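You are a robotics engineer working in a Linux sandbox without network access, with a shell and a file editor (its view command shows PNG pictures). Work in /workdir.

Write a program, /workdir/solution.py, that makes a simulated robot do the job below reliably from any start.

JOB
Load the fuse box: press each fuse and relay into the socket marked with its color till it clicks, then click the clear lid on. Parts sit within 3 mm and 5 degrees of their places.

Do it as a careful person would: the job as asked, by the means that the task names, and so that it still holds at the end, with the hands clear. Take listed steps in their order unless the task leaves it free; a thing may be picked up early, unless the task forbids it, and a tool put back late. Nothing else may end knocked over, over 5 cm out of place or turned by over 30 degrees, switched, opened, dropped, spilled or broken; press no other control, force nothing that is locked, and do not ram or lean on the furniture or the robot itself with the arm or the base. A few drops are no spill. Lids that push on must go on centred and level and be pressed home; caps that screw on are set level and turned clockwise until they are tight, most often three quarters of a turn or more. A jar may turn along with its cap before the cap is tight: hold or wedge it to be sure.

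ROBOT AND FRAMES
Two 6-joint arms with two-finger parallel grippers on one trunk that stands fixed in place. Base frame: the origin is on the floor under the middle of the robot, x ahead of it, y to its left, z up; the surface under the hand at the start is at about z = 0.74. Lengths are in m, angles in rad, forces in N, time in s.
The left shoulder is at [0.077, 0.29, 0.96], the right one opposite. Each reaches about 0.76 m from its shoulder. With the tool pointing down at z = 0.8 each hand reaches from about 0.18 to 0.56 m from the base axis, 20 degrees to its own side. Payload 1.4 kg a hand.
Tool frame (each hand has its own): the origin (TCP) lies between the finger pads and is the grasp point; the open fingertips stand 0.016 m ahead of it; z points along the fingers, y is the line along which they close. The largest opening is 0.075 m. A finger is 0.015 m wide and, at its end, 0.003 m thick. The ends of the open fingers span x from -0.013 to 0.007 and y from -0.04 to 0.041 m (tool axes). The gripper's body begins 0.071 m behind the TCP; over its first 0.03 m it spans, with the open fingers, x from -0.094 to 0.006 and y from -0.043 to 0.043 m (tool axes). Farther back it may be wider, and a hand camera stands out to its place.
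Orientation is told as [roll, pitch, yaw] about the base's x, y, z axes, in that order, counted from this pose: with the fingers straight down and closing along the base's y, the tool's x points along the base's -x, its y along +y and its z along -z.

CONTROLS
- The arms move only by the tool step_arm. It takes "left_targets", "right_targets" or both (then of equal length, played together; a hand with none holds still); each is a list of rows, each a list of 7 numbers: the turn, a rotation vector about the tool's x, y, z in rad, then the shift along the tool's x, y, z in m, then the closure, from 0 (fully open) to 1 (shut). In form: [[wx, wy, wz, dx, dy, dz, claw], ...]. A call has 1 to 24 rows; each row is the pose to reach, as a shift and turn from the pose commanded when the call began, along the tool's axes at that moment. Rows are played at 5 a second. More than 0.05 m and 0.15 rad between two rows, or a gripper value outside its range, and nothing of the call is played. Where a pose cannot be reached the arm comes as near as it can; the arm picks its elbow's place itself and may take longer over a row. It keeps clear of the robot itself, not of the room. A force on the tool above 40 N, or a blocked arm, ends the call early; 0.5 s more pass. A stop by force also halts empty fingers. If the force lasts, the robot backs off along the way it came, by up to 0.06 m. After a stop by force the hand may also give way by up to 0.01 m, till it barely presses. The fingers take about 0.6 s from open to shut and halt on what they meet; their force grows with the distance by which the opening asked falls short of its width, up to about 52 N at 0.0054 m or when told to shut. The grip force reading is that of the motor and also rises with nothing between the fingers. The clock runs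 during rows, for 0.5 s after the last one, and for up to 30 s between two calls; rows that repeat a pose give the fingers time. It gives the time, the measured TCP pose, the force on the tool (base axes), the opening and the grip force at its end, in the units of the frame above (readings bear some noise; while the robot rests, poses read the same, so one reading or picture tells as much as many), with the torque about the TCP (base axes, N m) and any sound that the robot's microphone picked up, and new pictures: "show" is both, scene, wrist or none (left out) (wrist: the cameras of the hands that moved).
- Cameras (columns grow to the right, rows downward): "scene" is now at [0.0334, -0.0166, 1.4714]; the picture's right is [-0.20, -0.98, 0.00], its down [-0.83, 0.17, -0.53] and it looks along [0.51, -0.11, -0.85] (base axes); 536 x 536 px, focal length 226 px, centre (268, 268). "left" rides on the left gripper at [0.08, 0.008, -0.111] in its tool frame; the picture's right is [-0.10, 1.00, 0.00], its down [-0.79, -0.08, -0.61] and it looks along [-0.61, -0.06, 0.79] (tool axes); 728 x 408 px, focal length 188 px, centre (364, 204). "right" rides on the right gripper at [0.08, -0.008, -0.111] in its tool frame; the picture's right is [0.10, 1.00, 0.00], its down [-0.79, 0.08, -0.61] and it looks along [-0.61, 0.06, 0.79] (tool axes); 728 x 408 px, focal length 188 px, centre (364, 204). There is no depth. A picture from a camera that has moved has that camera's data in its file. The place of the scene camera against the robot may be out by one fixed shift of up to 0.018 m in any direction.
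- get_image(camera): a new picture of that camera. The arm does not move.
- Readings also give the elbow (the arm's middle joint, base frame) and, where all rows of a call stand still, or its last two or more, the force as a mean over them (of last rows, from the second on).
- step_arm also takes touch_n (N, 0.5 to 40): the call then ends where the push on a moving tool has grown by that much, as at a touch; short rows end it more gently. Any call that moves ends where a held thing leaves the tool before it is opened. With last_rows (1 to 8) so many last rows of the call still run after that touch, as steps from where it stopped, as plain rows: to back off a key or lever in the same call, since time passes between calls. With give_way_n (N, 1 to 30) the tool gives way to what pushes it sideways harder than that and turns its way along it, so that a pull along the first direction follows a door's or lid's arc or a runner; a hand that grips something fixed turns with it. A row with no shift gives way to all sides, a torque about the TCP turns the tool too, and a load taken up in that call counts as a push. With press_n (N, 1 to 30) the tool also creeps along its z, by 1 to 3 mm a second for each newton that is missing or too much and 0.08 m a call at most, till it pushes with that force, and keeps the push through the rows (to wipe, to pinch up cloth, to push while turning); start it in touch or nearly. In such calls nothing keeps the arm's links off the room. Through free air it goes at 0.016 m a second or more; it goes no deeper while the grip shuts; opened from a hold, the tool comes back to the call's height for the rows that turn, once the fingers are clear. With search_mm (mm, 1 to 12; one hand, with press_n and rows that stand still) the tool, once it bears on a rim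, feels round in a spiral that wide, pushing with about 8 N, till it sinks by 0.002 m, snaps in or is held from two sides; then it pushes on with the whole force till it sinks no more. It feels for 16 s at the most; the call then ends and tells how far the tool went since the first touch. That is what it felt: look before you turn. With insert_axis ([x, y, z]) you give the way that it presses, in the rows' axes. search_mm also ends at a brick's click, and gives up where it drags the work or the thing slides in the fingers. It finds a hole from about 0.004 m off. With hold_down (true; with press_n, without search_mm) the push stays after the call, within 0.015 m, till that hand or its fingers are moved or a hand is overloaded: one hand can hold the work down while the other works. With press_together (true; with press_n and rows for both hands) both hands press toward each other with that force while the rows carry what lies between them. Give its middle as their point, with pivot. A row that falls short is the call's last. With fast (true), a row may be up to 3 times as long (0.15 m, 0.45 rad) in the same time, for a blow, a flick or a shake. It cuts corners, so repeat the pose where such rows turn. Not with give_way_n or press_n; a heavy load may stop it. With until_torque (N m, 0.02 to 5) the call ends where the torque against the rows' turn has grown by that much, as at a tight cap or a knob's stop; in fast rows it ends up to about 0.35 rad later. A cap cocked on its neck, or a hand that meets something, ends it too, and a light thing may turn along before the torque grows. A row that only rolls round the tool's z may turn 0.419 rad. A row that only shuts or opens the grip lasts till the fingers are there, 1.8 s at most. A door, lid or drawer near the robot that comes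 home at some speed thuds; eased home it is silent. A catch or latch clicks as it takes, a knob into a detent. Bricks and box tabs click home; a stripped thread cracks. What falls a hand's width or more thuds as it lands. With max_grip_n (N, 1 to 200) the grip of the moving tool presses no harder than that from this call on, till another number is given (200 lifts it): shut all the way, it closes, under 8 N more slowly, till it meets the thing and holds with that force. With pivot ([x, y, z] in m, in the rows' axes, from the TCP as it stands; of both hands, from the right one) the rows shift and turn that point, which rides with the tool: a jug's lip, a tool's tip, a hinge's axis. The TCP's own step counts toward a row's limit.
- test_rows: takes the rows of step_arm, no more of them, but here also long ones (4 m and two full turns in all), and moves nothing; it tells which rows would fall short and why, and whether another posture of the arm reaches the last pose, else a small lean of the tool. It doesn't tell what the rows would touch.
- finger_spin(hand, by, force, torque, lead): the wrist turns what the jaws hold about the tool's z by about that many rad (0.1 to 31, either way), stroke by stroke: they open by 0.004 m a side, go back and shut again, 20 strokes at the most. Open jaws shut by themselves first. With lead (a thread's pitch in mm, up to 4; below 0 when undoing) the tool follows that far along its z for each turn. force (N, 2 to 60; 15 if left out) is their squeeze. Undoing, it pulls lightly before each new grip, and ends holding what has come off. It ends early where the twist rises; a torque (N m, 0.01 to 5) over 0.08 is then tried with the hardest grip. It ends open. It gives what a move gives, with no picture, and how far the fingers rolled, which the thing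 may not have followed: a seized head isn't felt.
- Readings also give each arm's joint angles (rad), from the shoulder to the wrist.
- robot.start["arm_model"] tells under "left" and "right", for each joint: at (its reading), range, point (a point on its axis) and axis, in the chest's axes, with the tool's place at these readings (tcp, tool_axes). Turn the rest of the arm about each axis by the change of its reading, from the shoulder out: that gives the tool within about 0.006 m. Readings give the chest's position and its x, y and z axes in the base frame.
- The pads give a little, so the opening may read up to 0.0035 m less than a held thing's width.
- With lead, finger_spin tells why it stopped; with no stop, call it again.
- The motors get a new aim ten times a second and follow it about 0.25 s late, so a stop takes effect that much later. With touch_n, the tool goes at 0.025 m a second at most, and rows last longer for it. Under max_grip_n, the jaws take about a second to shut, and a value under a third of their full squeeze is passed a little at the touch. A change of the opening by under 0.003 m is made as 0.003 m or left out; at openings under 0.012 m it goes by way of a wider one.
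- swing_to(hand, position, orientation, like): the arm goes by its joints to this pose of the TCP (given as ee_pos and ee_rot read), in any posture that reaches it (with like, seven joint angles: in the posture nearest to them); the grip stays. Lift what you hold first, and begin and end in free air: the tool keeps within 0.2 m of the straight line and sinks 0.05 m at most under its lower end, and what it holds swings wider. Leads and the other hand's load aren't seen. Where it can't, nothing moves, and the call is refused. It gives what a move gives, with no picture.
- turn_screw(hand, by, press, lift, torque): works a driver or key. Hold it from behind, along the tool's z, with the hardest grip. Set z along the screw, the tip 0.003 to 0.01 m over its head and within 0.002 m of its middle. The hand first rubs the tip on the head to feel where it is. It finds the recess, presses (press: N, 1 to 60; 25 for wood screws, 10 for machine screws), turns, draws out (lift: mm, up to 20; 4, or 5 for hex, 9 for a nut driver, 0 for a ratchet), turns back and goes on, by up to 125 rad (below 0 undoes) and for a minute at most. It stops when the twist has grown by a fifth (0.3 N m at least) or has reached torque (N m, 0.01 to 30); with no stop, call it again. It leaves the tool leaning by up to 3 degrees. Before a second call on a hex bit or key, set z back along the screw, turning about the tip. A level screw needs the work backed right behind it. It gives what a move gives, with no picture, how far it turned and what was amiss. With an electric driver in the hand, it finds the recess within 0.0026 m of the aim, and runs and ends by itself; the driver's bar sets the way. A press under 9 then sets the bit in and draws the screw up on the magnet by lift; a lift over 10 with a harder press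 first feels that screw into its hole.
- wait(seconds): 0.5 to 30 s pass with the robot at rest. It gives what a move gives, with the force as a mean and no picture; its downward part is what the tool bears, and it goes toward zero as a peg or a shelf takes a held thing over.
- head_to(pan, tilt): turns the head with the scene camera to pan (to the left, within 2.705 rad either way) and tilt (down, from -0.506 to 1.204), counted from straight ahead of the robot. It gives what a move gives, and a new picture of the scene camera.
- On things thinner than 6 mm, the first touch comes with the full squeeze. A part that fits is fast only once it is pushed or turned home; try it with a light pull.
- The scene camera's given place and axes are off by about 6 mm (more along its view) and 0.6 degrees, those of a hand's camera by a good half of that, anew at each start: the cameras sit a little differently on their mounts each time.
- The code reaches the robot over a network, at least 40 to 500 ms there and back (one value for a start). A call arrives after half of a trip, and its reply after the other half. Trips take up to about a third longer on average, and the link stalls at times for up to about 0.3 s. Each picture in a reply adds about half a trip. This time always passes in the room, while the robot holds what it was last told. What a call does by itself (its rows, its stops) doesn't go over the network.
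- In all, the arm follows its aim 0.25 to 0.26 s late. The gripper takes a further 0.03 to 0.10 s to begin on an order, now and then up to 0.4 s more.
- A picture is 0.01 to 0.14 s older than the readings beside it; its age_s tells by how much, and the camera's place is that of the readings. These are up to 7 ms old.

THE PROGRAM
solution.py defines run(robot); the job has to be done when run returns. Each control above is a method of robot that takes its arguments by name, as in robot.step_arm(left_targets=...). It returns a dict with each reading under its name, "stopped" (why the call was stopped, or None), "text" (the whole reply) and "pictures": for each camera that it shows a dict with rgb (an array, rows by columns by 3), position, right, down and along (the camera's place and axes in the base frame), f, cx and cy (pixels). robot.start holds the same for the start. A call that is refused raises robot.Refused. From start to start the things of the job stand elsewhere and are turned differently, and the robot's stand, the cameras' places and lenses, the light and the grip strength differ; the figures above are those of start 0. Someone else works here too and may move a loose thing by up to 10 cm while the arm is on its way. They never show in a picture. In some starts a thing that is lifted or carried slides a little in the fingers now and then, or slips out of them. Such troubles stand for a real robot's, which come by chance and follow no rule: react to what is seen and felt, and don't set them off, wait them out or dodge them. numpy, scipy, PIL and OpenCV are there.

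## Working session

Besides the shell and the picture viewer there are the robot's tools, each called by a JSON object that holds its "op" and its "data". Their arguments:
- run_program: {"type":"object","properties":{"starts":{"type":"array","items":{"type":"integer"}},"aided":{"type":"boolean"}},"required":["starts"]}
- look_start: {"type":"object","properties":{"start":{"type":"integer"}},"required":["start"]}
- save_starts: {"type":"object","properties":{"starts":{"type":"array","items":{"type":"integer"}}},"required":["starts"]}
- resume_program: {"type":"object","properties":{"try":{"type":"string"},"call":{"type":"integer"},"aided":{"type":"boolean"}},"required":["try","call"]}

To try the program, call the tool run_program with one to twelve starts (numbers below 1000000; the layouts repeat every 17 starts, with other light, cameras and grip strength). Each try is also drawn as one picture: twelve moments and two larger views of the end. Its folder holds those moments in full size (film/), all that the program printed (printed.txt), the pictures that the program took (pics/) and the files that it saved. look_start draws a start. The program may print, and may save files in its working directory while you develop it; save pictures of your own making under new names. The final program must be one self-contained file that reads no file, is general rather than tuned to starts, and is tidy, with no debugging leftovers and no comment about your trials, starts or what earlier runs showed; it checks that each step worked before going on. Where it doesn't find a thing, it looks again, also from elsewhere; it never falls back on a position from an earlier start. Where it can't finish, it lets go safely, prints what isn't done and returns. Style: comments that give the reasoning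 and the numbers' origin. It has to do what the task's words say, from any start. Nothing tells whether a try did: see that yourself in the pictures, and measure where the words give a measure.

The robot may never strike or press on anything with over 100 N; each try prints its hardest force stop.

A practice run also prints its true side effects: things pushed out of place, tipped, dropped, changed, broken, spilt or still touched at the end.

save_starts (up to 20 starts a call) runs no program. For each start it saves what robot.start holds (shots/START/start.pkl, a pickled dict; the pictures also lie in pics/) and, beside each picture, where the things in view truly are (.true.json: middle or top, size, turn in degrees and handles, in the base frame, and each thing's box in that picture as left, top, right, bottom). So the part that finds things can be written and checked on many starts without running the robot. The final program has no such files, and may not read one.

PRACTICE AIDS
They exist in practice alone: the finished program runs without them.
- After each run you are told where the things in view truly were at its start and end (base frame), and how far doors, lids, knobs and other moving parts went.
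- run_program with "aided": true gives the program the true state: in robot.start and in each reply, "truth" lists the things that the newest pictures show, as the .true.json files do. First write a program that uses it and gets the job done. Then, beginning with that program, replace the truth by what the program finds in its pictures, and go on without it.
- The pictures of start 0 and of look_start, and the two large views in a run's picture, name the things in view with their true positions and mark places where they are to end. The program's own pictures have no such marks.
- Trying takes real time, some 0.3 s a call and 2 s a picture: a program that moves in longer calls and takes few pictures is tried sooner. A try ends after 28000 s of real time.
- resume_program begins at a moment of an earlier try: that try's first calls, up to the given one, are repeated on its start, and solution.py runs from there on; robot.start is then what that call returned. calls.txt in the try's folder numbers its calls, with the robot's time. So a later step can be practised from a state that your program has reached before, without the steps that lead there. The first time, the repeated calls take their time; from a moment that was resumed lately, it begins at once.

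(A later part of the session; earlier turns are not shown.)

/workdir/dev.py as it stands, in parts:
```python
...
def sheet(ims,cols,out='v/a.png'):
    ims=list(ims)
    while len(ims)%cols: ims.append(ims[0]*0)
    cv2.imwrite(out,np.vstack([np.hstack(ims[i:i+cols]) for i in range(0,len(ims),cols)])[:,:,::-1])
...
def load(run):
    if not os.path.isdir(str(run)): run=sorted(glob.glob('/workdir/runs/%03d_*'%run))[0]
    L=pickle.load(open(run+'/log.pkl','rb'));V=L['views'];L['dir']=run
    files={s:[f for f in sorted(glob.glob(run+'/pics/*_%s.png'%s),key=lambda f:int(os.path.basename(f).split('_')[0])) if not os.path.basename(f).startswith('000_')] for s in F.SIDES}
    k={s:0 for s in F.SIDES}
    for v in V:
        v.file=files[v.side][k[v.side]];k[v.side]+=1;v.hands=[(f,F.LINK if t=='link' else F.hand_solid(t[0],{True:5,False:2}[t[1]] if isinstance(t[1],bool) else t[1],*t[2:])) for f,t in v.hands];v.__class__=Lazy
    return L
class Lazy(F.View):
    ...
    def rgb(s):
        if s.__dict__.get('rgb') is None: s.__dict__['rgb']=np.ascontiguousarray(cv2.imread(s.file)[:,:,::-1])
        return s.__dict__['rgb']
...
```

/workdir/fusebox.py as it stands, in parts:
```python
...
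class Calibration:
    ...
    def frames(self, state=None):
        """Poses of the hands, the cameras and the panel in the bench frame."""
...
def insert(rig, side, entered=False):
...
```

```bash
cd /workdir; cat src/80_steps.py src/90_job.py; cat devsol.py; cat hooks.py
```

```text
# ---------------------------------------------------------------- handling the parts

def squared(part, in_hand):
    """A pose in the hand as the pads leave it: midway between them, with a face flat on each."""
    axis = in_hand[:3, np.abs(in_hand[1, :3]).argmax()]
    axis = axis * np.sign(axis[1])
    swing = untwist(np.r_[unit(np.cross(axis, [0, 1, 0])) * np.arccos(min(axis[1], 1)), 0, 0, 0])
    return pose(swing[:3, :3] @ in_hand[:3, :3], in_hand[:3, 3] * [1, 0, 1])


def fit_held(part, tool, views, things, doubt):
    """A held part's pose in the hand as pictures show it, and the sightings of it.

    It may have slid along the pads and turned between them, or lie a little skew in them; `doubt` scales how far.
    """
    sigma, steps, start = doubt * np.array([0.025, 0.06, 0.025, 0.002, 0.0007 / doubt, 0.002]), np.zeros(6), part.pose
    spread = sigma[:, None] * np.kron(np.eye(2), start[:3, :3])
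    if part.kind == "lid":
        at, part.fit = fit_lid(part, tool @ start, spread, views, things)
        return inv(tool) @ at, []

    def placed(tries):
        moved = untwist(tries * sigma)
        return pose(moved[..., :3, :3] @ start[:3, :3], start[:3, 3] + moved[..., :3, 3])

    for width in (1.0, 0.5, 0.5 / doubt):
        seen = [Sighting(view, part, tool @ placed(steps), things) for view in views]
        for one in seen:
            one.learn(tool @ placed(steps + width * RANDOM.normal(size=(40, 6))))
        steps, _ = maximise(lambda tries: sum(one.rate(tool @ placed(tries), blades=True) for one in seen) - 12 * (tries ** 2).sum(1),
                            steps, 1.5 * width * np.eye(6), first=800, rounds=7, crowd=120)
    at, part.fit = polish(part, tool @ placed(steps), tool @ start, spread, views, things)
    return inv(tool) @ at, seen


def measure(rig, side, views, doubt):
    part = rig.hands[side].held
    part.pose, seen = fit_held(part, rig.frames[side], views, rig.occluders([part]), doubt)
    return seen


def reorient(part, tool, seen):
    """Correct which way round a held part is. Only clear signs overrule what the close looks told."""
    options = part.pose @ part.lookalikes
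    scores = np.array([sum(one.detail(tool @ option) + 2 * one.printed(tool @ option) for one in seen) for option in options])
    part.pose = options[(scores - np.where(part.lookalikes[:, 2, 2] > 0.5, 30 * (np.abs(part.lookalikes[:, 0, 0]) < 0.5), 600)).argmax()]


def last_look(rig, side, part):
    """Check from right above that nobody has moved a part, and correct its place."""
    view, things = rig.look(side), rig.occluders([part])
    if part.kind == "lid":
        at, fit = fit_lid(part, part.pose, np.diag([0.01, 0.01, 0.015, 0.002, 0.002, 0.001]), [view], things)
        there = fit > 0.5
    else:
        seen = [Sighting(view, part, part.pose, things)]
        if seen[0].worth(part.pose) < 200:
            return
        at, _ = best_pose(seen, part.pose, (0, 0, 0.03, 0.002, 0.002, 0), first=300, rounds=5, crowd=60, elite=5)
        there = quality(at, seen) > 0.25 * part.fit - 0.05
    if not there or norm(at[:3, 3] - part.pose[:3, 3]) > 0.008:
        raise Setback(f"the {part} is not where it was")
    part.pose[:3, 3] += 0.7 * (at - part.pose)[:3, 3]


def take_hold(rig, side, part, grasp, force=200):
    """Grasp a resting part from above."""
    hand = rig.hands[side]
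    park(rig, other(side))
    rig.grip(side, grasp.widths + 2 * grasp.strokes)
    rig.travel(side, rig.angles(side, shift(UP * PICK_RISE) @ part.pose @ grasp.poses))
    last_look(rig, side, part)
    goal = part.pose @ grasp.poses
    clear = apply(part.pose, part.body.box)[:, 2].max() + 0.003 - apply(goal, FINGER_ENDS)[:, 2].min()
    rig.settle(side, shift(UP * np.clip(clear, 0.004, 0.025)) @ goal, (0.0015, 0.0015, 0.003), 3)
    rig.settle(side, shift(UP * -0.0005) @ goal, (0.003, 0.003, 0.002), 2)
    if rig.frames[side][2, 3] > goal[2, 3] + 0.004:
        raise Setback(f"the {side} fingers came down on something beside the {part}")
    rig.grip(side, 0, force)
    # The pads give by up to 3.5 mm; a skew part may turn to its least width.
    if not (grasp.widths - 0.005 if force == 200 else 0.005) < hand.opening < grasp.widths + 0.003:
        rig.grip(side, grasp.widths + 2 * grasp.strokes)
        raise Setback(f"the {side} fingers did not shut on the {part}")
    hand.held, part.taken_from, part.pose, part.decoys = part, part.pose, inv(rig.frames[side]) @ part.pose, []
    if force == 200:
        part.pose = squared(part, part.pose)


def pick(rig, side, part, grasp, force=200):
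    take_hold(rig, side, part, grasp, force)
    if not rig.rise(side):
        raise Setback(f"the {part} did not come free")


def lay_down(rig, side):
    """Put the held part on the bare mat, where it is easy to take again."""
    part = rig.hands[side].held
    park(rig, other(side))
    tools = free_places(rig, side, part)
    if not len(tools):
        raise Setback(f"there is no free place for the {part}")
    tool = tools[np.abs(rig.angles(side, tools[:8]) - rig.angles(side)).max(1).argmin()]
    rig.travel(side, rig.angles(side, shift(UP * PICK_RISE) @ tool))
    rig.settle(side, tool, (0.01, 0.01, 0.002), 2)
    rig.let_go(side, 2.5 * RELEASE)
    part.pose = lay(part, part.pose)
    rig.rise(side)


def drag(rig, side, part, start, end):
    """Draw a part along by pressing the shut fingertips on its top; the rubber grips better than the table."""
    park(rig, other(side))
    rig.grip(side, 0)
    rig.travel(side, rig.angles(side, shift(UP * 0.025) @ start))
    rig.look(side)
    rig.settle(side, shift(UP * 0.004) @ start, (0.002, 0.002, 0.004), 3)
    rig.slide(side, start, 0.1, 4.0)
    rig.slide(side, end, 0.15, 4.0)
    part.pose = shift((rig.frames[side] - start)[:3, 3] * [1, 1, 0]) @ part.pose
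    rig.rise(side)


def best_meeting(rig, giver, gives, takes):
    """The best two grasps for a hand-over that both arms can reach: (merit, give, take, places); or None."""
    gives, takes, merits = shared_grasps(gives, takes)
    for k in range(min(len(merits), 12)):
        places = meeting_places(rig, giver, gives.poses[k], takes.poses[k])
        if len(places):
            return merits[k], gives[k], takes[k], places


def hand_over(rig, giver):
    """Pass the held part to the other hand, which takes it by its head."""
    taker, part = other(giver), rig.hands[giver].held
    pushing, take = pushing_grasps(rig, taker, part), None
    for _ in range(4):
        give = Grasps(inv(part.pose)[None], grip_width(part, part.pose)[None], np.zeros(1), np.zeros(1))
        # Once the hands face each other, a grasp near the first one saves moving both again.
        near = [] if take is None else shared_grasps(give, pushing[np.abs(pushing.poses - take.poses)[:, :3, :3].max((1, 2)) < 0.2])[1]
        near = near[rig.room(taker, rig.frames[giver] @ part.pose @ near.poses) > 0.04] if len(near) else []
        if len(near):
            break
        meeting = best_meeting(rig, giver, give, pushing)
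        if not meeting:
            raise Setback(f"the {part} cannot be handed over as it is held")
        _, _, take, places = meeting
        if rig.gaps(giver, rig.angles(giver, places[:1] @ give.poses))[0] < rig.TRAVEL_MARGIN:
            park(rig, taker)
        rig.travel(giver, rig.angles(giver, places[0] @ give.poses[0]))
        rig.grip(taker, take.widths + 4 * RELEASE)
        rig.travel(taker, rig.angles(taker, rig.frames[giver] @ part.pose @ take.poses @ shift(-UP * STAND_OFF)))
        seen = measure(rig, giver, [rig.look(side) for side in SIDES], 1.5)
        reorient(part, rig.frames[giver], seen)
    else:
        raise Setback(f"the hands do not agree on the {part}")
    take, at = near[0], rig.frames[giver] @ part.pose
    rig.settle(taker, at @ take.poses @ shift(-UP * 0.02), (0.002,) * 3, 2)
    rig.settle(taker, at @ take.poses, (0.0015,) * 3, 3)
    rig.grip(taker, 0)
    if abs(rig.hands[taker].opening + 0.001 - take.widths) > 0.004:
        rig.grip(taker, take.widths + 4 * RELEASE)
        rig.slide(taker, rig.frames[taker] @ shift(-UP * STAND_OFF))
        raise Setback(f"the {taker} fingers did not shut on the {part}")
    rig.let_go(giver)
    rig.hands[taker].held, part.pose = part, squared(part, inv(rig.frames[taker]) @ part.pose)
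    rig.slide(giver, rig.frames[giver] @ shift(-UP * STAND_OFF))


def watch(rig, side, part, at):
    """Bring a free hand's camera to where it sees the other's part side-on, with the panel's marks round it."""
    probes = apply(at, np.vstack(part.pins + [part.body.box]) * 1.1)
    marks, things = apply(rig.frames["panel"], PANEL_SPOTS), rig.occluders([part])

    def merit(view):
        sight = unit(view.camera[:3, 3] - at[:3, 3])
        return (view.sees(probes, things).mean() ** 2 * (0.1 + (sight @ rig.frames[other(side)][:3, 1]) ** 2) * (1.1 - sight[2] ** 2)
                * min(view.sees(marks, things).sum() / 90, 1) ** 2 * 3)

    aim_camera(rig, side, at[:3, 3], 0.07 + 1.5 * part.solid.high[0], (12, 60), merit)


class Insertion:
    """Presses the part in one hand into its socket, while the other hand's camera watches."""

    def __init__(self, rig, side):
        self.rig, self.side, self.watcher, self.part = rig, side, other(side), rig.hands[side].held
        sockets = self.part.socket @ HALF_TURN
        self.socket = sockets[rig.room(side, rig.frames["panel"] @ sockets @ inv(self.part.pose)).argmax()]

    def tool(self, height):
        """The tool's pose with the part that high over its seat."""
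        return self.rig.frames["panel"] @ shift(UP * height) @ self.socket @ inv(self.part.pose)

    def height(self):
        return (inv(self.rig.frames["panel"] @ self.socket) @ self.rig.frames[self.side] @ self.part.pose)[2, 3]

    def measure(self, doubt=1.0):
        measure(self.rig, self.side, [self.rig.look(self.watcher), self.rig.look(self.side)], doubt)

    def check(self, doubt=1.0):
        """Measure, and make sure that the hand can still bring the part home as it holds it."""
        self.measure(doubt)
        rig, side, home = self.rig, self.side, self.tool(0)
        if rig.room(side, home) < -0.02 or separation(home[None], hand_shape(rig.hands[side].opening), rig.scenery())[0] < -0.001:
            raise Setback(f"the {self.part} sits too awkwardly in the {side} hand")

    def approach(self):
        # The lid has to come in over the seated relays, which stand 26 mm high.
        rig, side, part = self.rig, self.side, self.part
        above = rig.angles(side, self.tool(part.depth + (0.04 if part.kind == "lid" else 0.014)))
        if rig.gaps(side, above[None], rig.arm_shapes(self.watcher))[0] < 0.03:
            park(rig, self.watcher)
        rig.travel(side, above)
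        watch(rig, self.watcher, part, rig.frames["panel"] @ shift(UP * (part.depth + 0.005)) @ self.socket)
        self.check(2.0)

    def enter(self):
        """Line the pins up just over their slots and lower them in; if they stand on the rim, feel for the slots."""
        rig, side, rim = self.rig, self.side, self.part.depth
        for _ in range(3):
            rig.settle(side, self.tool(rim + 0.005), (0.002,) * 3, 2)
            self.check()
            rig.settle(side, self.tool(rim + 0.002), (0.0007, 0.0005, 0.0015))
            rig.slide(side, self.tool(rim - 0.006), 0.08, 3)
            if self.height() > rim - 0.004:
                rig.feel_in(side)
            if self.height() < rim - 0.004:
                return
            rig.rise(side, 0.007)
        raise Setback(f"the {self.part} does not find its socket")

    def press(self):
        """Press ever harder till the click, which takes 13 to 21 N, and let go once the part is seen to be home."""
        rig, side, part = self.rig, self.side, self.part
        for force in np.arange(6, 37, 5):
            if rig.clicked or not rig.slide(side, self.tool(0), 0.3, force):
                break
        rig.slide(side, self.tool(0), 0.3)
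        self.measure()
        if not rig.clicked or self.height() > 0.003:
            # The arm gives by 1.6 mm for each newton, so this is a light pull of 5 N on a part that is fast.
            rig.slide(side, self.tool(0.008), 0.2)
            self.measure()
            if self.height() > 0.003:
                raise Setback(f"the {part} does not click home")
            rig.slide(side, self.tool(0), 0.2)
        rig.let_go(side)
        part.pose, part.seated = rig.frames["panel"] @ part.socket, True
        rig.rise(side)


def insert(rig, side, entered=False):
    insertion, rig.clicked = Insertion(rig, side), False
    if entered:
        watch(rig, insertion.watcher, insertion.part, rig.frames[side] @ insertion.part.pose)
    else:
        insertion.approach()
        insertion.enter()
    insertion.press()
# ---------------------------------------------------------------- the job

def stands_in_socket(rig, part):
    """Whether a resting part has its pins in their slots, as after slipping from the fingers right over them."""
    offset = inv(rig.frames["panel"] @ part.socket) @ part.pose
    return norm(offset[:2, 3]) < 0.003 and offset[2, 3] < part.depth - 0.004 and min(abs(offset[0, 0]), offset[2, 2]) > 0.99


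def advance(rig, part):
    """Take a resting part to its socket, or else to a place from which that can be done."""
    inspect(rig, part)
    pushing, plans = {side: pushing_grasps(rig, side, part) for side in SIDES}, []
    for side in SIDES:
        direct = pick_grasps(rig, side, part, pushing[side]).best(1)
        if len(direct):
            plans.append((direct.merits[0] + 3, side, direct[0], False))
        elif len(pushing[other(side)]) and part.kind != "lid":
            meeting = best_meeting(rig, side, pick_grasps(rig, side, part, square_grasps(part)), pushing[other(side)])
            plans += [(meeting[0], side, meeting[1], True)] if meeting else []
    merit, side, grasp, passed = max(plans, key=lambda plan: plan[0], default=(0, None, None, None))
    if merit < 4.5:
        relocate(rig, part)
    elif passed:
        pick(rig, side, part, grasp)
        hand_over(rig, side)
        insert(rig, other(side))
    else:
        entered = stands_in_socket(rig, part)
        (take_hold if entered else pick)(rig, side, part, grasp)
        insert(rig, side, entered)


def relocate(rig, part):
    """Carry a part to the free mat; one that no hand can take well is drawn nearer first."""
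    plans = []
    if part.kind != "lid":
        grasps = carrying_grasps(part)
        plans = [(best.merits[0], side, best[0]) for side in SIDES for best in [pick_grasps(rig, side, part, grasps).best(1)] if len(best)]
    merit, side, grasp = max(plans, key=lambda plan: plan[0], default=(0, None, None))
    if merit < 1.0:
        moves = [(merits.max(), hand, starts[merits.argmax()], ends[merits.argmax()])
                 for hand in SIDES for starts, ends, merits in [drag_moves(rig, hand, part)] if len(merits)]
        if moves:
            _, hand, start, end = max(moves, key=lambda move: move[0])
            return drag(rig, hand, part, start, end)
    if not plans:
        raise Setback(f"neither hand can get at the {part}")
    pick(rig, side, part, grasp, 20)
    lay_down(rig, side)


def behind_panel(part):
    """There the hand has to reach over the sockets, which it cannot do once they are filled."""
    return not part.seated and part.pose is not None and part.pose[0, 3] > 0.055 and abs(part.pose[1, 3]) < 0.17


def fetch(rig, part):
    inspect(rig, part)
    if behind_panel(part):
        relocate(rig, part)


def stow(rig, side):
    """Bring a hand clear, laying down what it holds."""
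    if rig.gaps(side, rig.angles(side)[None])[0] < rig.TRAVEL_MARGIN:
        rig.withdraw(side)
    if rig.hands[side].held:
        lay_down(rig, side)
    park(rig, side)


def recover(rig):
    """Empty the hands and park them. One arm may be in the other's way, so they take turns."""
    for side in sorted(SIDES, key=lambda side: rig.hands[side].held is not None) * 3:
        try:
            stow(rig, side)
        except Setback as setback:
            print(setback)


def attempt(rig, step, *args):
    """Whether a step worked. If not, the arms are made ready for the next one."""
    try:
        step(rig, *args)
        return True
    except Setback as setback:
        print(setback)
        recover(rig)
        return False


def seat(rig, parts):
    """A part that gives trouble waits till the others are out of its way."""
    for part in parts * 3:
        for _ in range(4):
            if not part.seated:
                attempt(rig, advance, part)
    return all(part.seated for part in parts)


def run(robot):
    rig = Rig(robot)
    *parts, lid = rig.loose = all_parts()
    if any(attempt(rig, survey) for _ in range(3)):
        for part in rig.loose[::-1]:
            if part.pose is None:
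                attempt(rig, search, part)
        for part in parts * 3:
            if behind_panel(part):
                attempt(rig, fetch, part)
        # From right to left, so that seated parts never hide the next socket from the left camera.
        if seat(rig, sorted(parts, key=lambda part: part.socket[1, 3])):
            seat(rig, [lid])
    recover(rig)
    undone = [str(part) for part in rig.loose if not part.seated]
    print("Not clicked in: " + ", ".join(undone) if undone else "All fuses and relays are in, and the lid is on.")
import sys;sys.path.insert(0,'/workdir')
from hooks import *
def run(robot):
    robot=Proxy(robot)
    try: F.run(robot)
    except Exception: log(traceback.format_exc());raise
    finally: save(truth=robot.truth)
"""dev only: logging round the robot"""
import sys,os,time,pickle,copy,traceback;sys.path.insert(0,'/workdir')
import fusebox as F,numpy as np
np.set_printoptions(precision=1,suppress=True,linewidth=200)
KEYS={'taken','heard',"right joints allow a turn about the tool's z of","left joints allow a turn about the tool's z of",'left_mean force','right_mean force'}
START=int(os.getcwd().split('start')[-1]) if 'start' in os.getcwd() else -1
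R=[None]
class Proxy:
    def __init__(s,robot): s.r=robot;s.Refused=robot.Refused;s.start=robot.start;s.n=0;s.t=0;s.truth={};s.calls=[];s.note(robot.start);R[0]=s
    def note(s,o):
        s.t=o.get('t',s.t);s.last=o
        for x in o.get('truth') or []: s.truth[x['name']]=dict(x,n=s.n)
    def __getattr__(s,k):
        f=getattr(s.r,k)
        def g(**kw):
            s.n+=1
            try: o=f(**kw)
            except s.Refused as e: log('REFUSED',k,str(e)[:200]);raise
            s.note(o)
            new=set(o)-KEYS
            if new: KEYS.update(new);log('new keys',{k:o[k] for k in new}) if s.n>3 else 0
            if o.get('stopped') or any(w in o['text'] for w in('out of reach','heard')):
                log('!',o.get('stopped'),[l[:200] for l in o['text'].split('\n') if any(w in l for w in('out of reach','heard'))])
            return o
        return g
def log(*a):
    with open('log.txt','a') as f: print('[%d %.0f]'%(R[0].n,R[0].t),*a,file=f)
F.print=lambda *a:(log('>>',*a),print(*a))
def strip(v):
    v=copy.copy(v);v.rgb=None;v.hands=[(f,s.tag) for f,s in v.hands if hasattr(s,'tag')];return v
VIEWS=[];EVENTS=[]
_hs=F.hand_solid
def hs(*a):
    s=_hs(*a);s.tag=a;return s
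F.hand_solid=hs;F.LINK.tag='link'
def world(rig,p):
    for s,h in rig.hands.items():
        if h.held is p: return rig.frames[s]@p.pose
    return p.pose
def true(p):
    T=R[0].truth;t=T.get({'fuse':p.name+' maxi fuse','relay':p.name+' relay','lid':'fuse box lid'}[p.kind])
    if t is None or 'black fuse panel' not in T: return None
    return dict(t,c=np.array(t['centre'])-T['black fuse panel']['centre']-[0,0,.02])
def err(rig,p):
    t,at=true(p),world(rig,p)
    if at is None: return 'None'
    if t is None: return 'at%s'%(at[:3,3]*1e3).round()
    c=F.apply(at,np.array([[0,0,(p.tip[0,2]+p.half[2])/2]]))[0]
    y=' yaw %.1f/%d q%.2f'%(np.degrees(np.arctan2(at[1,1],at[0,1]))%180,t['yaw']%180,p.fit) if p.kind=='lid' else ''
    return 'at%s e%s tilt %.1f/%d%s%s'%((c*1e3).round(),(c-t['c'])*1e3,np.degrees(np.arccos(np.clip(at[2,2],-1,1))),t['tilt'],y,' old'*(t['n']<R[0].n))
_look=F.Rig.look
def look(rig,side,*a,**k):
    before=rig.frames[side];v=_look(rig,side,*a,**k);v.n=rig.robot.n;v.innov=F.twist(F.inv(before)@rig.frames[side])*1e3;v.index=len(VIEWS)
    v.frames={k:np.array(x) for k,x in rig.frames.items()};v.open={s:h.opening for s,h in rig.hands.items()}
    v.parts={p.name:None if p.pose is None else np.array(world(rig,p)) for p in rig.loose};v.true={p.name:true(p) for p in rig.loose}
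    if F.norm(v.innov[3:])>4 and rig.robot.t>110: log('  innov',side,v.innov[3:],v.found)
    VIEWS.append(strip(v));return v
F.Rig.look=look
def wrap(name,before=None,after=None):
    if not hasattr(F,name): return
    f=getattr(F,name)
    def g(*a,**k):
        c=before(*a,**k) if before else None
        o=f(*a,**k)
        if after: after(c,o,*a,**k)
        return o
    setattr(F,name,g)
def gd(g):
    G=g.poses;return 'w%.0f s%.0f m%.1f y%s z%s p%s'%(g.widths*1e3,g.strokes*1e3,g.merits,G[:3,1].round(1),G[:3,2].round(1),(G[:3,3]*1e3).round())
wrap('inspect',lambda rig,p:len(VIEWS),lambda c,o,rig,p:log('INSPECT',p,'v%d-%d q%.2f'%(c,len(VIEWS)-1,p.fit),err(rig,p)))
wrap('search',lambda rig,p:log(' search',p,'q%.2f'%p.fit),lambda c,o,rig,p:log(' found',err(rig,p)))
wrap('pick',lambda rig,s,p,g,*a:log(' pick',s,gd(g),a),lambda c,o,rig,s,p,*a:log(' picked w%.1f'%(rig.hands[s].opening*1e3),err(rig,p)))
wrap('lay_down',lambda rig,s:rig.hands[s].held,lambda p,o,rig,s:log(' laid',err(rig,p)))
wrap('drag',lambda rig,s,p,a,b:log(' drag',s,(b-a)[:3,3]*1e3,err(rig,p)),lambda c,o,rig,s,p,*a:log(' dragged',err(rig,p)))
wrap('hand_over',lambda rig,s:rig.hands[s].held,lambda p,o,rig,s:log(' passed w%.1f'%(rig.hands[F.other(s)].opening*1e3),(F.inv(p.pose)[:3,3]*1e3).round(),F.inv(p.pose)[:3,2].round(1),err(rig,p)))
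wrap('insert',lambda rig,s,*a:rig.hands[s].held,lambda p,o,rig,*a:log(' SEATED',p,err(rig,p)))
def m_after(c,o,rig,s,views,doubt):
    p=rig.hands[s].held;d=F.twist(F.pose(p.pose[:3,:3]@c[:3,:3].T,p.pose[:3,3]-c[:3,3]))
    EVENTS.append(dict(kind='measure',side=s,views=[v.index for v in views],name=p.name,before=c,after=p.pose.copy(),tool=rig.frames[s].copy(),true=true(p),doubt=doubt,seated=[q.name for q in rig.loose if q.seated]))
    log('  measure#%d d'%(len(EVENTS)-1),d[:3]/F.DEG,d[3:]*1e3,err(rig,p),' '.join('%.2f'%v.found.get('panel',0) for v in views))
wrap('measure',lambda rig,s,*a:rig.hands[s].held.pose.copy(),m_after)
wrap('reorient',lambda p,*a:p.pose.copy(),lambda c,o,p,tool,seen:log('  reorient',(F.inv(c)@p.pose)[:3,[0,2]].T.ravel().round().astype(int),[[int(sum(s.printed(tool@c@k) for s in seen)),int(sum(s.pinned(tool@c@k).sum() for s in seen))] for k in (np.eye(4),F.turn(2,np.pi/2),F.turn(0,np.pi))]) if p.kind=='relay' or not np.allclose(c,p.pose) else 0)
_slide=F.Rig.slide
def slide(rig,side,goal,pace=.4,push=0.):
    o=_slide(rig,side,goal,pace,push);p=rig.hands[side].held
    if push and p and (push<4 or rig.clicked or push>30): log('   push %.0f'%push,err(rig,p),rig.hands[side].force)
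    return o
F.Rig.slide=slide
def checkpoint(rig):
    r,rig.robot=rig.robot,None;pickle.dump(rig,open('ck%d.pkl'%r.n,'wb'));rig.robot=r;save(truth=r.truth)
def restore(robot,path):
    rig=pickle.load(open(path,'rb'));rig.robot=robot;robot.n=int(path.split('ck')[-1][:-4]);robot.start=dict(robot.start,pictures=pickle.load(open('/workdir/shots/0/start.pkl','rb'))['pictures'])
    for p,q in zip(rig.loose,F.all_parts()): p.__dict__={**q.__dict__,**{k:p.__dict__[k] for k in('pose','seated','fit','decoys','taken_from')}}
    return rig
wrap('survey',None,lambda c,o,rig:(log('survey',[(p.name,err(rig,p)) for p in rig.loose if p.pose is None or (true(p) and F.norm(p.pose[:3,3]-true(p)['c'])>.015)]),checkpoint(rig)))
wrap('attempt',None,lambda c,o,rig,*a:checkpoint(rig))
def save(**kw): pickle.dump(dict(views=VIEWS,events=EVENTS,**kw),open('log.pkl','wb'))

_feel=F.Rig.feel_in
def feel(rig,side):
    p=rig.hands[side].held;_feel(rig,side);log('   FEEL',err(rig,p),rig.hands[side].force,rig.hands[side].sure)
F.Rig.feel_in=feel
SENDS=[]
_send=F.Rig.send
def send(rig,side,aims,*a,**k):
    q0=rig.calibration.q[side].copy();h=rig.hands[side];a0=F.inverse(side,h.aim)
    try: return _send(rig,side,aims,*a,**k)
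    finally: SENDS.append(dict(n=rig.robot.n,side=side,q0=q0,a0=a0,aims=F.inverse(side,np.array(aims)),q=rig.calibration.q[side].copy(),force=h.force,heading=h.heading.copy(),trim=h.trim.copy(),push=h.push,lost=h.aim is None or not h.sure,held=h.held and h.held.name))
F.Rig.send=send
def save(**kw): pickle.dump(dict(views=VIEWS,events=EVENTS,sends=SENDS,**kw),open('log.pkl','wb'))

_grip=F.Rig.grip
def grip(rig,side,opening,*a):
    _grip(rig,side,opening,*a)
    if opening==0 and rig.hands[F.other(side)].held: log('   take w%.1f'%(rig.hands[side].opening*1e3))
F.Rig.grip=grip
_settle=F.Rig.settle
def settle(rig,side,goal,tolerance=(.001,.001,.0015),*a):
    n=rig.robot.n;_settle(rig,side,goal,tolerance,*a);e=(rig.frames[side]-goal)[:3,3]
    if (abs(e)>1.5*np.array(tolerance)).any(): log('   settle',side[0],rig.robot.n-n,e*1e3,rig.hands[side].trim*1e3)
F.Rig.settle=settle

_ll=F.last_look
def ll(rig,side,p):
    before=p.pose.copy()
    try: _ll(rig,side,p)
    finally: EVENTS.append(dict(kind='last',views=[len(VIEWS)-1],name=p.name,before=before,after=p.pose.copy(),true=true(p),fit=p.fit,side=side))
F.last_look=ll
```

```bash
cd /workdir; cat dev.py t/lv.py; grep -n -E "yellow|STOP|! |REFUSED|>>" runs/024_start44/log.txt | cut -c1-230 | tail -40
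```

```text
import sys;sys.path.insert(0,'/workdir')
import fusebox as F,numpy as np,cv2,pickle
np.set_printoptions(precision=1,suppress=True,linewidth=200)
def crop(v,centre,half,s,marks=(),gain=1,text=None):
    """upright crop round pixel centre; marks = [(pixels,colour)]"""
    hx,hy=(half,half) if np.isscalar(half) else half
    c=np.array(centre,float);A=np.array([[-s,0,(c[0]-.5+hx)*s-.5],[0,-s,(c[1]-.5+hy)*s-.5]])
    im=cv2.warpAffine(np.clip(v.rgb*float(gain),0,255).astype(np.uint8),A,(int(2*hx*s),int(2*hy*s)),flags=cv2.INTER_CUBIC)
    for u,col in marks:
        for p in np.reshape(u,(-1,2)):
            q=((c+[hx,hy]-p)*s-.5)
            if abs(q).max()<1e4: cv2.circle(im,tuple((q*16).round().astype(int).tolist()),12,col,-1,cv2.LINE_AA,4)
    if text: cv2.putText(im,text,(2,12),cv2.FONT_HERSHEY_SIMPLEX,.4,(0,0,0),3);cv2.putText(im,text,(2,12),cv2.FONT_HERSHEY_SIMPLEX,.4,(255,255,0),1)
    return im
def sheet(ims,cols,out='v/a.png'):
    ims=list(ims)
    while len(ims)%cols: ims.append(ims[0]*0)
    cv2.imwrite(out,np.vstack([np.hstack(ims[i:i+cols]) for i in range(0,len(ims),cols)])[:,:,::-1])
import glob,os
def load(run):
    if not os.path.isdir(str(run)): run=sorted(glob.glob('/workdir/runs/%03d_*'%run))[0]
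    L=pickle.load(open(run+'/log.pkl','rb'));V=L['views'];L['dir']=run
    files={s:[f for f in sorted(glob.glob(run+'/pics/*_%s.png'%s),key=lambda f:int(os.path.basename(f).split('_')[0])) if not os.path.basename(f).startswith('000_')] for s in F.SIDES}
    k={s:0 for s in F.SIDES}
    for v in V:
        v.file=files[v.side][k[v.side]];k[v.side]+=1;v.hands=[(f,F.LINK if t=='link' else F.hand_solid(t[0],{True:5,False:2}[t[1]] if isinstance(t[1],bool) else t[1],*t[2:])) for f,t in v.hands];v.__class__=Lazy
    return L
class Lazy(F.View):
    @property
    def rgb(s):
        if s.__dict__.get('rgb') is None: s.__dict__['rgb']=np.ascontiguousarray(cv2.imread(s.file)[:,:,::-1])
        return s.__dict__['rgb']
import json
def truth_of(L):
    """true part centres in the bench frame (from the start's files and the run)"""
    n=int(L['dir'].split('start')[-1])%17;T={}
    for f in glob.glob('/workdir/shots/%d/pics/*.true.json'%n):
        for x in json.load(open(f))['things']: T[x['name']]=x
    T.update(L.get('truth') or {})
    o=np.array(T['black fuse panel']['centre'])+[0,0,.02];out={}
    for k,x in T.items(): out[k.replace('maxi ','')]=dict(x,c=np.array(x['centre'])-o)
    out['clear lid']=out.get('fuse box lid');return out
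SURVEYS=sorted(glob.glob('/workdir/runs/01[45]_start*'),key=lambda d:int(d.split('start')[-1]))
import sys;sys.path.insert(0,'/workdir/t')
from me import *
P={p.name:p for p in F.all_parts()};ims=[]
for k in sys.argv[1:]:
    if '_' in k: L=load(glob.glob('runs/%s'%k)[0]);V=L['views'];continue
    name,i=k.split(':');v=V[int(i)];p=P[name];at=v.parts[name]
    if at is None: at=F.shift(v.true[name]['c'])
    things=[(np.eye(4),F.FIXTURES),(np.eye(4),F.LEAFLET)]+[(a,P[n].solid) for n,a in v.parts.items() if n!=name and a is not None]
    s=F.Sighting(v,p,at,things);b,_=F.best_pose([s],at,(0,0,.03,.002,.002,0),first=300,rounds=5,crowd=60,elite=5)
    im=ov(v,at,p,N=240,half=.0384,gamma=1);t=v.true[name]
    cv2.putText(im,'%s q%.2f w%d'%(k,F.quality(b,[s]),s.worth(at)),(2,14),0,.45,(255,255,0),1)
    ev=cv2.resize(np.dstack([np.clip(-s.own,0,1)*255,np.clip(s.own,0,1)*255,~s.seen*120]).astype(np.uint8),(240,240),interpolation=0)
    print(k,v.found,v.innov[3:],t and (at[:3,3]-t['c'])*1e3,t and t['n']-v.n,(b-at)[:3,3]*1e3,sample:=F.sample(v.smooth,v.project(at[None,:3,3])))
    ims+=[im,ev]
sheet(ims,6)
134:[486 1001] >> the orange fuse is not where it was
137:[501 1041] >> the orange fuse is not where it was
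147:[542 1118] ! None ['heard: snap']
164:[606 1250] ! stopped in row 2 (right hand): it sank and bears again, or is held from two sides; the commanded pose is now the measured one []
166:[610 1255] ! None ['heard: snap']
174:[628 1286] >> the left fingers came down on something beside the horn relay
179:[642 1317] >> the left fingers came down on something beside the horn relay
184:[658 1351] >> the left fingers came down on something beside the horn relay
189:[672 1382] >> the left fingers came down on something beside the horn relay
190:[678 1394]  search yellow fuse q0.09
191:[711 1449] >> the yellow fuse is nowhere to be seen
192:[712 1453]  search yellow fuse q0.09
194:[744 1520]  search yellow fuse q0.07
195:[779 1586] >> the yellow fuse is nowhere to be seen
196:[780 1591]  search yellow fuse q0.07
198:[811 1655] INSPECT yellow fuse v215-228 q1.50 at[ 41. 362. -51.] e[1.1 1.5 0.4] tilt 90.0/90
202:[819 1669] >> the left fingers came down on something beside the yellow fuse
203:[825 1684] INSPECT yellow fuse v230-231 q1.41 at[ 41. 362. -51.] e[1.1 2.4 0.4] tilt 90.0/90
207:[833 1699] >> the left fingers came down on something beside the yellow fuse
212:[849 1733] >> the left fingers came down on something beside the horn relay
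217:[866 1769] >> the left fingers came down on something beside the horn relay
222:[882 1799] >> the left fingers came down on something beside the horn relay
229:[909 1855] INSPECT yellow fuse v248-250 q1.45 at[ 41. 361. -51.] e[0.7 1.  0.4] tilt 90.0/90
233:[917 1868] >> the left fingers came down on something beside the yellow fuse
234:[923 1883] INSPECT yellow fuse v252-253 q1.31 at[ 41. 361. -51.] e[1.  1.  0.4] tilt 90.0/90
238:[931 1898] >> the left fingers came down on something beside the yellow fuse
239:[937 1910] INSPECT yellow fuse v255-256 q1.37 at[ 40. 360. -48.] e[-0.3  0.3  3.1] tilt 91.6/90
243:[945 1924] >> the left fingers came down on something beside the yellow fuse
244:[951 1939] INSPECT yellow fuse v258-259 q1.43 at[ 41. 361. -51.] e[1.  1.2 0.4] tilt 90.0/90
248:[959 1953] >> the left fingers came down on something beside the yellow fuse
259:[1002 2037] ! None ['heard: snap']
263:[1012 2054] INSPECT yellow fuse v272-273 q1.36 at[ 41. 361. -51.] e[0.8 1.3 0.4] tilt 90.0/90
267:[1020 2067] >> the left fingers came down on something beside the yellow fuse
268:[1026 2082] INSPECT yellow fuse v275-276 q1.37 at[ 40. 361. -51.] e[0.4 1.  0.4] tilt 90.0/90
272:[1034 2094] >> the left fingers came down on something beside the yellow fuse
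273:[1040 2110] INSPECT yellow fuse v278-279 q1.34 at[ 41. 361. -49.] e[0.7 0.8 1.6] tilt 87.9/90
277:[1049 2130] >> the left fingers came down on something beside the yellow fuse
278:[1055 2144] INSPECT yellow fuse v281-282 q1.32 at[ 42. 361. -51.] e[2.1 1.  0.4] tilt 90.0/90
282:[1063 2159] >> the left fingers came down on something beside the yellow fuse
283:[1065 2165] >> Not clicked in: yellow fuse, clear lid
```

```bash
cd /workdir; sed -n 160,200p runs/024_start44/log.txt | cut -c1-200; grep -n -i -E "force" runs/024_start44/log.txt | cut -c1-250|head; cat > t/v168.py <<'E'
import sys;sys.path.insert(0,'/workdir')
from dev import *
L=load('runs/024_start44');V=L['views']
for i in (167,168,169): print(i,V[i].n,V[i].side,V[i].found,V[i].innov,V[i].file,V[i].frames[V[i].side][:3,3]*1e3)
for s in L['sends']:
    if V[166].n<s['n']<=V[170].n: print(s['n'],s['side'],(s['q']*1e3).round(),((s['aims'][-1]-s['q'])*1e3).round(),s['force'],s['lost'])
sheet([V[i].rgb[::-1,::-1] for i in (167,168,169,170)],2)
E
./py t/v168.py; sed -n 672,680p runs/024_start44/calls.txt | cut -c1-200
```

```text
[592 1224]  passed w8.0 [-5. -0. 15.] [ 0.5  0.  -0.9] at[-64. 136.  75.] e[ 0.9  0.5 -0.7] tilt 37.2/37
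[597 1235]   measure#34 d [-0.1  0.5 -0.7] [-1.1  0.1  0.7] at[-17.  69.  29.] e[ 1.1 -0.3 -0.6] tilt 0.5/0 0.74 0.85
[600 1238]   measure#35 d [-0.3 -1.5 -0.5] [ 0.  -0.1 -0.1] at[-17.  67.  23.] e[ 1.2  0.1 -0.4] tilt 1.3/0 0.74 0.81
[605 1246]    push 3 at[-20.  66.  15.] e[ 0.9 -0.2 -2.4] tilt 0.7/1 [-0.1 -0.4  8.2]
[606 1250] ! stopped in row 2 (right hand): it sank and bears again, or is held from two sides; the commanded pose is now the measured one []
[607 1251]    FEEL at[-16.  67.  10.] e[1.1 0.5 0.3] tilt 0.6/0 [ 1.1  0.2 -0.2] False
[610 1255] ! None ['heard: snap']
[610 1255]    push 16 at[-20.  66.  -0.] e[-2.  -0.9 -5.3] tilt 0.8/1 [ 0.   0.2 15.1]
[613 1256]   measure#36 d [ 0.  -1.  -0.3] [-0.3  0.2  0.4] at[-16.  68.   4.] e[ 1.8  0.5 -0.6] tilt 1.0/1 0.75 0.79
[615 1261]  SEATED green fuse at[-17.  67.   4.] e[ 1.   0.3 -0.5] tilt 0.0/0
[620 1272] INSPECT horn relay v154-155 q0.62 at[181. 289. -26.] e[1.  0.9 0. ] tilt 90.0/90
[620 1272]  pick left w37 s8 m2.7 y[-0.  0.  1.] z[0.6 0.8 0. ] p[-1. -6. -6.] (20,)
[626 1283]    settle l 3 [-2.3  2.9  3.7] [-15.6  30.  -30.   -9.2 -28.5   1.3]
[628 1286]    settle l 2 [-0.1  0.6  7.1] [-17.4  30.  -30.   -7.3 -30.    1.7]
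[628 1286] >> the left fingers came down on something beside the horn relay
[634 1302] INSPECT horn relay v157-158 q0.70 at[181. 290. -26.] e[ 1.1  1.6 -0. ] tilt 90.0/90
[634 1302]  pick left w37 s8 m2.8 y[-0. -0.  1.] z[-0.6 -0.8 -0. ] p[ 3.  4. -6.] (20,)
[640 1314]    settle l 3 [0.6 3.7 7.2] [-17.3  30.  -30.   -8.  -30.    2.5]
[642 1317]    settle l 2 [-0.5  2.   4.7] [-19.1  30.  -30.   -5.9 -30.    3.2]
[642 1317] >> the left fingers came down on something beside the horn relay
[650 1336] INSPECT horn relay v160-162 q0.59 at[180. 289. -26.] e[ 0.4  1.1 -0. ] tilt 90.0/90
[650 1336]  pick left w37 s8 m2.7 y[-0. -0.  1.] z[-0.6 -0.8 -0. ] p[-1.  3. -6.] (20,)
[656 1348]    settle l 3 [0.2 2.2 7.4] [-15.2  30.  -30.   -6.1 -30.    2.6]
[658 1351]    settle l 2 [2.5 0.9 5.9] [-16.5  30.  -28.5  -4.2 -30.    3.4]
[658 1351] >> the left fingers came down on something beside the horn relay
[664 1367] INSPECT horn relay v164-165 q0.56 at[182. 287. -26.] e[ 1.6 -0.9 -0. ] tilt 90.0/90
[664 1367]  pick left w37 s8 m2.7 y[-0. -0.  1.] z[-0.6 -0.8 -0. ] p[-1.  3. -6.] (20,)
[670 1379]    settle l 3 [-0.8  4.4  6.1] [-14.3  30.  -30.   -7.5 -30.    0.9]
[672 1382]    settle l 2 [1.8 1.  6.9] [-17.4  30.  -30.   -2.9 -30.    1.8]
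[672 1382] >> the left fingers came down on something beside the horn relay
[678 1394]  search yellow fuse q0.09
[711 1449] >> the yellow fuse is nowhere to be seen
[712 1453]  search yellow fuse q0.09
[736 1500]  found at[ 40. 360. -48.] e[ 0.5 -0.   3.3] tilt 98.5/90
[744 1520]  search yellow fuse q0.07
[779 1586] >> the yellow fuse is nowhere to be seen
[780 1591]  search yellow fuse q0.07
[806 1643]  found at[ 41. 361. -51.] e[1.4 1.3 0.4] tilt 90.0/90
[811 1655] INSPECT yellow fuse v215-228 q1.50 at[ 41. 362. -51.] e[1.1 1.5 0.4] tilt 90.0/90
[811 1655]  pick left w34 s8 m2.5 y[-0.  0.  1.] z[-0. -1.  0.] p[-2. 13. -6.] (20,)
[817 1666]    settle l 3 [-0.7  1.5  6.9] [-15.7  30.  -30.  -11.7 -22.5 -19.3]
92:[360 778] new keys {'stops so far': '1, the hardest at 40 N', 'stopped in row 3 (right hand)': 'the force on the tool passed its limit at 40 N (the readings are from after the stop); the commanded pose is now the measured one'}
93:[360 778] ! stopped in row 3 (right hand): the force on the tool passed its limit at 40 N (the readings are from after the stop); the commanded pose is now the measured one ['heard: snap']
167 676 left {'bench': np.float64(0.7)} [ 0.9 -0.9 -0.6 -0.4 -0.3 -0.1] runs/024_start44/pics/731_left.png [ 60.6 435.2  14.2]
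168 678 left {} [0. 0. 0. 0. 0. 0.] runs/024_start44/pics/733_left.png [101.  388.9   8.5]
169 680 left {'bench': np.float64(0.676923076923077)} [ 4.4 -0.9 -1.1 -0.4 -0.7 -0.8] runs/024_start44/pics/735_left.png [-96.9 456.8 133.1]
668 left [-220. 1054. 1002.  248.   55.  116.] [-17.  65. -44.   5. -45.  -4.] [-4.1 -0.1  1.1] False
669 left [-220. 1069. 1012.  252.   34.  120.] [-22.  71. -62.  23. -44.   5.] [-5.8  2.3  0. ] False
670 left [-229. 1076.  987.  264.   32.  117.] [-19.  71. -52.   9. -50.  -5.] [-2.   0.5  0. ] False
671 left [-229. 1124.  999.  185.   22.  117.] [-21.  65. -46.  -3. -40.   9.] [ 0.  -0.4 -1.1] False
672 left [-231. 1124.  999.  195.   21.  118.] [-22.  64. -46.  14. -40.   8.] [-1.7 -0.5  1.2] False
673 left [-233.  923. 1218.  167.   27.  121.] [-22.  17.  -6. -26. -25.   8.] [ 6.6 -0.8 -1.8] False
674 left [  63. -193. 1731. 1277.   12.  107.] [ 27.  31.  17. -19. -46. -48.] [2.3 0.3 1.1] False
675 left [ -40.  557. 1977. -219.  304.  711.] [-16.  68. -23. -12. -27.   2.] [ 0.8 -0.1  1.1] False
677 left [-148. 1141.  748. 1024.  453. 1212.] [ -23.  115. -125.   59.  -17.   -9.] [-8.9  2.   0.8] False
679 left [ 274.  426. 1548. 1270. -122. 1337.] [ -6.  45.  -3.  -0. -19. -20.] [4.  0.9 1.2] False
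681 left [ 209.  605. 1182. 1090. -339. 1828.] [-18.  95. -76.  10. -34. -16.] [-4.3 -0.3 -1.2] False
672 1381.6 s step_arm
673 1383.6 s step_arm
674 1387.6 s step_arm
675 1391.4 s step_arm
676 1391.5 s get_image
677 1394.0 s step_arm
678 1394.1 s get_image
679 1397.5 s step_arm
680 1397.6 s get_image
```

```bash
cd /workdir; sed -n 84,97p runs/024_start44/log.txt | cut -c1-200; grep -h "push [123][16]" runs/024*/log.txt | awk '{print $4}' | sort | uniq -c; grep -n -B6 -A3 "met something" runs/024_start46/log.txt | cut -c1-200;  grep -n -B14 -A3 "not find its socket" runs/024_start48/log.txt | cut -c1-200
```

```text
[326 715]  pick left w29 s5 m2.4 y[ 1. -0.  0.] z[ 0.  1. -0.] p[ -0. -12.  -6.] ()
[333 727]  picked w28.3 at[-139.  253.  -17.] e[1.  0.9 0. ] tilt 89.8/90
[340 742]   measure#17 d [-0.1 -1.2  0.9] [-0.4  0.2  1.3] at[-133.  167.   82.] e[ 0.8  0.3 -1. ] tilt 44.2/43 0.74 1.00
[343 747]    take w8.0
[345 750]  passed w8.0 [-7.  0. 17.] [ 0.5 -0.  -0.9] at[-133.  168.   82.] e[ 1.2  0.6 -0.8] tilt 44.1/43
[351 765]   measure#18 d [ 0.3 -1.1 -2.4] [ 0.9  0.1 -0.9] at[-20. -14.  29.] e[ 1.1  0.1 -0.7] tilt 1.9/1 0.86 0.91
[354 768]   measure#19 d [ 0.4 -1.6  0.5] [-0.1 -0.2  0.2] at[-17. -13.  21.] e[ 1.4  0.  -0.8] tilt 1.5/2 0.86 0.89
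[357 774]    push 3 at[-18. -15.  13.] e[ 1.1 -0.6 -1.4] tilt 0.5/3 [-0.4  0.3  5.7]
[360 778] new keys {'stops so far': '1, the hardest at 40 N', 'stopped in row 3 (right hand)': 'the force on the tool passed its limit at 40 N (the readings are from after the stop); the commanded pos
[360 778] ! stopped in row 3 (right hand): the force on the tool passed its limit at 40 N (the readings are from after the stop); the commanded pose is now the measured one ['heard: snap']
[360 778]    push 16 at[-17. -14.   5.] e[ 1.  -0.2 -0.2] tilt 0.3/3 [-1.4  0.4  2.5]
[364 780]   measure#20 d [-0.3  0.1  0.3] [-0.   0.2 -0.5] at[-17. -14.   5.] e[ 1.  -0.1  0.2] tilt 0.2/3 0.87 0.89
[366 784]  SEATED blue fuse at[-17. -14.   4.] e[ 0.9  0.3 -0.5] tilt 0.0/2
[371 794] INSPECT fan relay v90-91 q0.88 at[-173.  324.  -41.] e[1.6 1.7 0. ] tilt 90.0/90
     18 11
     94 16
     22 21
      2 26
      2 31
187-[678 1340] INSPECT clear lid v164-165 q0.90 at[   8. -347.  -12.] e[ 2.2 -0.4 -0.8] tilt 8.2/9 yaw 161.1/161 q0.90
188-[678 1340]  pick right w14 s8 m4.6 y[-1.  0.  0.] z[ 0.   0.3 -0.9] p[-0. -5. 13.] ()
189-[685 1354]  picked w13.7 at[   3. -345.   15.] e[ 2.4 -0.7  0.6] tilt 8.8/9 yaw 161.4/161 q0.90
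190-[689 1364]   measure#43 d [0.4 0.  0.2] [ 0.1  0.3 -0.3] at[-6. -2. 64.] e[ 2.3 -0.7 -0.4] tilt 1.2/2 yaw 89.7/90 q0.86 0.79 0.71
191-[690 1365] new keys {'right hand out of reach, approached as far as the arm can': 'row 1 (row 1: the arm would meet the other arm; short by 0.025 m and 0.035 rad)'}
192-[690 1365] ! None ['right hand out of reach, approached as far as the arm can: row 1 (row 1: the arm would meet the other arm; short by 0.025 m and 0.035 rad)']
193:[690 1365] >> the right hand met something
194-[697 1382]  laid at[   8. -352.  -24.] e[  1.6  -3.7 -12. ] tilt 0.0/9 yaw 161.2/161 q0.86
195-[704 1399] INSPECT clear lid v169-171 q0.92 at[   8. -348.  -12.] e[ 1.8 -0.5  0.4] tilt 8.8/9 yaw 161.6/161 q0.92
196-[704 1399]  pick right w14 s8 m4.6 y[-1.  0.  0.] z[ 0.   0.3 -0.9] p[-0. -1. 13.] ()
116-[445 914]    take w26.9
117-[447 918]  passed w26.9 [ 4. -0. 20.] [-0.3  0.  -0.9] at[-132.  172.   24.] e[ 0.7 -0.2 -1. ] tilt 66.5/70
118-[454 936]   measure#21 d [ 0.8  9.1 -1.5] [ 0.8  0.2 -0.9] at[29. -0. 30.] e[-1.2  0.5  1. ] tilt 9.5/3 0.63 0.90
119-[458 940]   measure#22 d [ 0.5  0.2 -1.1] [ 0.2 -0.3 -0.2] at[30.  1. 21.] e[-2.4 -0.2  0.7] tilt 1.1/9 0.67 0.89
120-[462 946]    settle r 4 [2.4 1.3 1.4] [ 1.  -5.1 -3.1  2.6 -2.1  0.7]
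121-[463 948]    push 3 at[31.  0. 16.] e[-1.8  0.1 -0.6] tilt 0.0/10 [-2.9 -0.4  6.4]
122-[465 966]    FEEL at[32. -1. 17.] e[-0.9 -0.6 -0.2] tilt 1.7/11 [-3.4 -2.  -0.3] False
123-[470 969]   measure#23 d [-0.1  0.7  0.4] [-0.1  0.1  0.1] at[33.  1. 23.] e[-1.1  0.3  0.9] tilt 0.6/9 0.65 0.91
124-[474 976]    settle r 4 [1.2 0.8 1.5] [ 0.6 -6.  -1.9 -2.7 -2.  -2.3]
125-[475 977]    push 3 at[31. -0. 17.] e[-1.6 -0.1 -0.3] tilt 0.2/10 [ 0.3 -0.4  8.5]
126-[477 995]    FEEL at[32.  0. 17.] e[-0.7  0.3 -0.1] tilt 2.0/11 [-1.7 -1.3  3.3] False
127-[481 997]   measure#24 d [-0.3 -0.2  0.4] [-0.   0.1  0.2] at[32.  0. 24.] e[-1.2  0.1  0.1] tilt 0.7/10 0.68 0.89
128-[485 1004]    push 3 at[31.  0. 17.] e[-1.5  0.3 -0.4] tilt 0.1/10 [-2.1  0.1  6.8]
129-[487 1021]    FEEL at[32.  1. 17.] e[-0.8  0.6  0.5] tilt 1.8/11 [1.9 0.6 2.3] False
130:[488 1022] >> the fan relay does not find its socket
131-[495 1040]  laid at[-242.  200.  -41.] e[3.  0.3 0. ] tilt 90.0/90
132-[501 1056] INSPECT fan relay v120-121 q0.57 at[-243.  200.  -41.] e[2.5 0.2 0. ] tilt 90.0/90
133-[501 1056]  pick right w28 s8 m3.4 y[-1.  0. -0.] z[ 0.   1.  -0.2] p[-0. -5.  1.] (20,)
```

```bash
cd /workdir; grep -n -B5 -A3 "did not shut" runs/024_start4[59]/log.txt | cut -c14-200; grep -h ">>" runs/024*/log.txt | sed 's/.*>> //' | sed -E 's/(yellow|green|orange|red|blue|brown|white|purple) fuse/F/; s/(horn|fan|pump) relay/R/' | sort | uniq -c | sort -rn
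```

```text
t45/log.txt-52-[222 528]  pick left w34 s8 m2.1 y[-0.  0.  1.] z[ 0.2  1.  -0. ] p[-12. -14.  -6.] (20,)
t45/log.txt-53-[231 548]  picked w33.3 at[-124.  150.  -17.] e[ 1.5 -0.6  0.9] tilt 89.9/90
t45/log.txt-54-[235 556]  laid at[-170.  103.  -51.] e[ 1.5 -2.3  0.4] tilt 90.0/90
t45/log.txt-55-[240 568] INSPECT white fuse v62-63 q1.30 at[-172.  105.  -49.] e[-0.4 -0.2  2.1] tilt 86.5/90
t45/log.txt-56-[240 568]  pick left w29 s8 m2.5 y[-1.  0.  0.] z[-0. -1. -0.] p[ 0. 17. -3.] ()
t45/log.txt:57:[247 582] >> the left fingers did not shut on the white fuse
t45/log.txt-58-[253 597] INSPECT white fuse v65-66 q1.25 at[-162.  108.  -50.] e[ 0.9 -0.6  1.2] tilt 87.3/90
t45/log.txt-59-[253 597]  pick left w29 s8 m2.8 y[ 1. -0.  0.] z[ 0.  1. -0.] p[ -0. -14.  -3.] ()
t45/log.txt-60-[260 612]  picked w28.3 at[-161.  109.  -17.] e[ 1.1 -0.2  2. ] tilt 87.2/90

t49/log.txt-47-[203 457]    push 16 at[ 31. -72.   5.] e[ 0.7 -1.5 -3. ] tilt 0.4/2 [ 0.6  0.5 17.7]
t49/log.txt-48-[206 458]   measure#7 d [-0.   0.7  0.2] [-0.1 -0.3  0.5] at[ 32. -71.   7.] e[ 1.8 -1.4 -1.1] tilt 0.5/2 0.69 0.96
t49/log.txt-49-[208 463]  SEATED pump relay at[ 32. -70.   7.] e[ 0.8 -0.2 -0.5] tilt 0.0/1
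t49/log.txt-50-[214 478] INSPECT white fuse v61-62 q0.79 at[-81. 356. -37.] e[4.1 1.  7.1] tilt 159.6/90
t49/log.txt-51-[214 478]  pick left w9 s8 m2.8 y[-0. -1.  0.] z[-0.5  0.   0.9] p[ 13.  -0. -17.] ()
t49/log.txt:52:[222 497] >> the left fingers did not shut on the white fuse
t49/log.txt-53-[228 513] INSPECT white fuse v64-65 q1.25 at[-81. 360. -50.] e[0.2 0.7 1.3] tilt 87.4/90
t49/log.txt-54-[228 513]  pick left w34 s8 m2.5 y[-0.  0. -1.] z[-0.1 -1.  -0. ] p[-2. 13. -6.] (20,)
t49/log.txt-55-[235 529]  picked w33.5 at[-80. 361. -15.] e[1.7 2.1 1.3] tilt 87.5/90
     14 the left fingers came down on something beside the F
     11 All fuses and relays are in, and the lid is on.
      9 the R is not where it was
      8 the left fingers came down on something beside the R
      6 the F is not where it was
      2 the left fingers did not shut on the F
      2 the R cannot be handed over as it is held
      2 the F is nowhere to be seen
      1 the right hand met something
      1 the R slipped out of the right hand
      1 the R does not find its socket
      1 the F cannot be handed over as it is held
      1 no clear path for the left arm
      1 Not clicked in: F, clear lid
```

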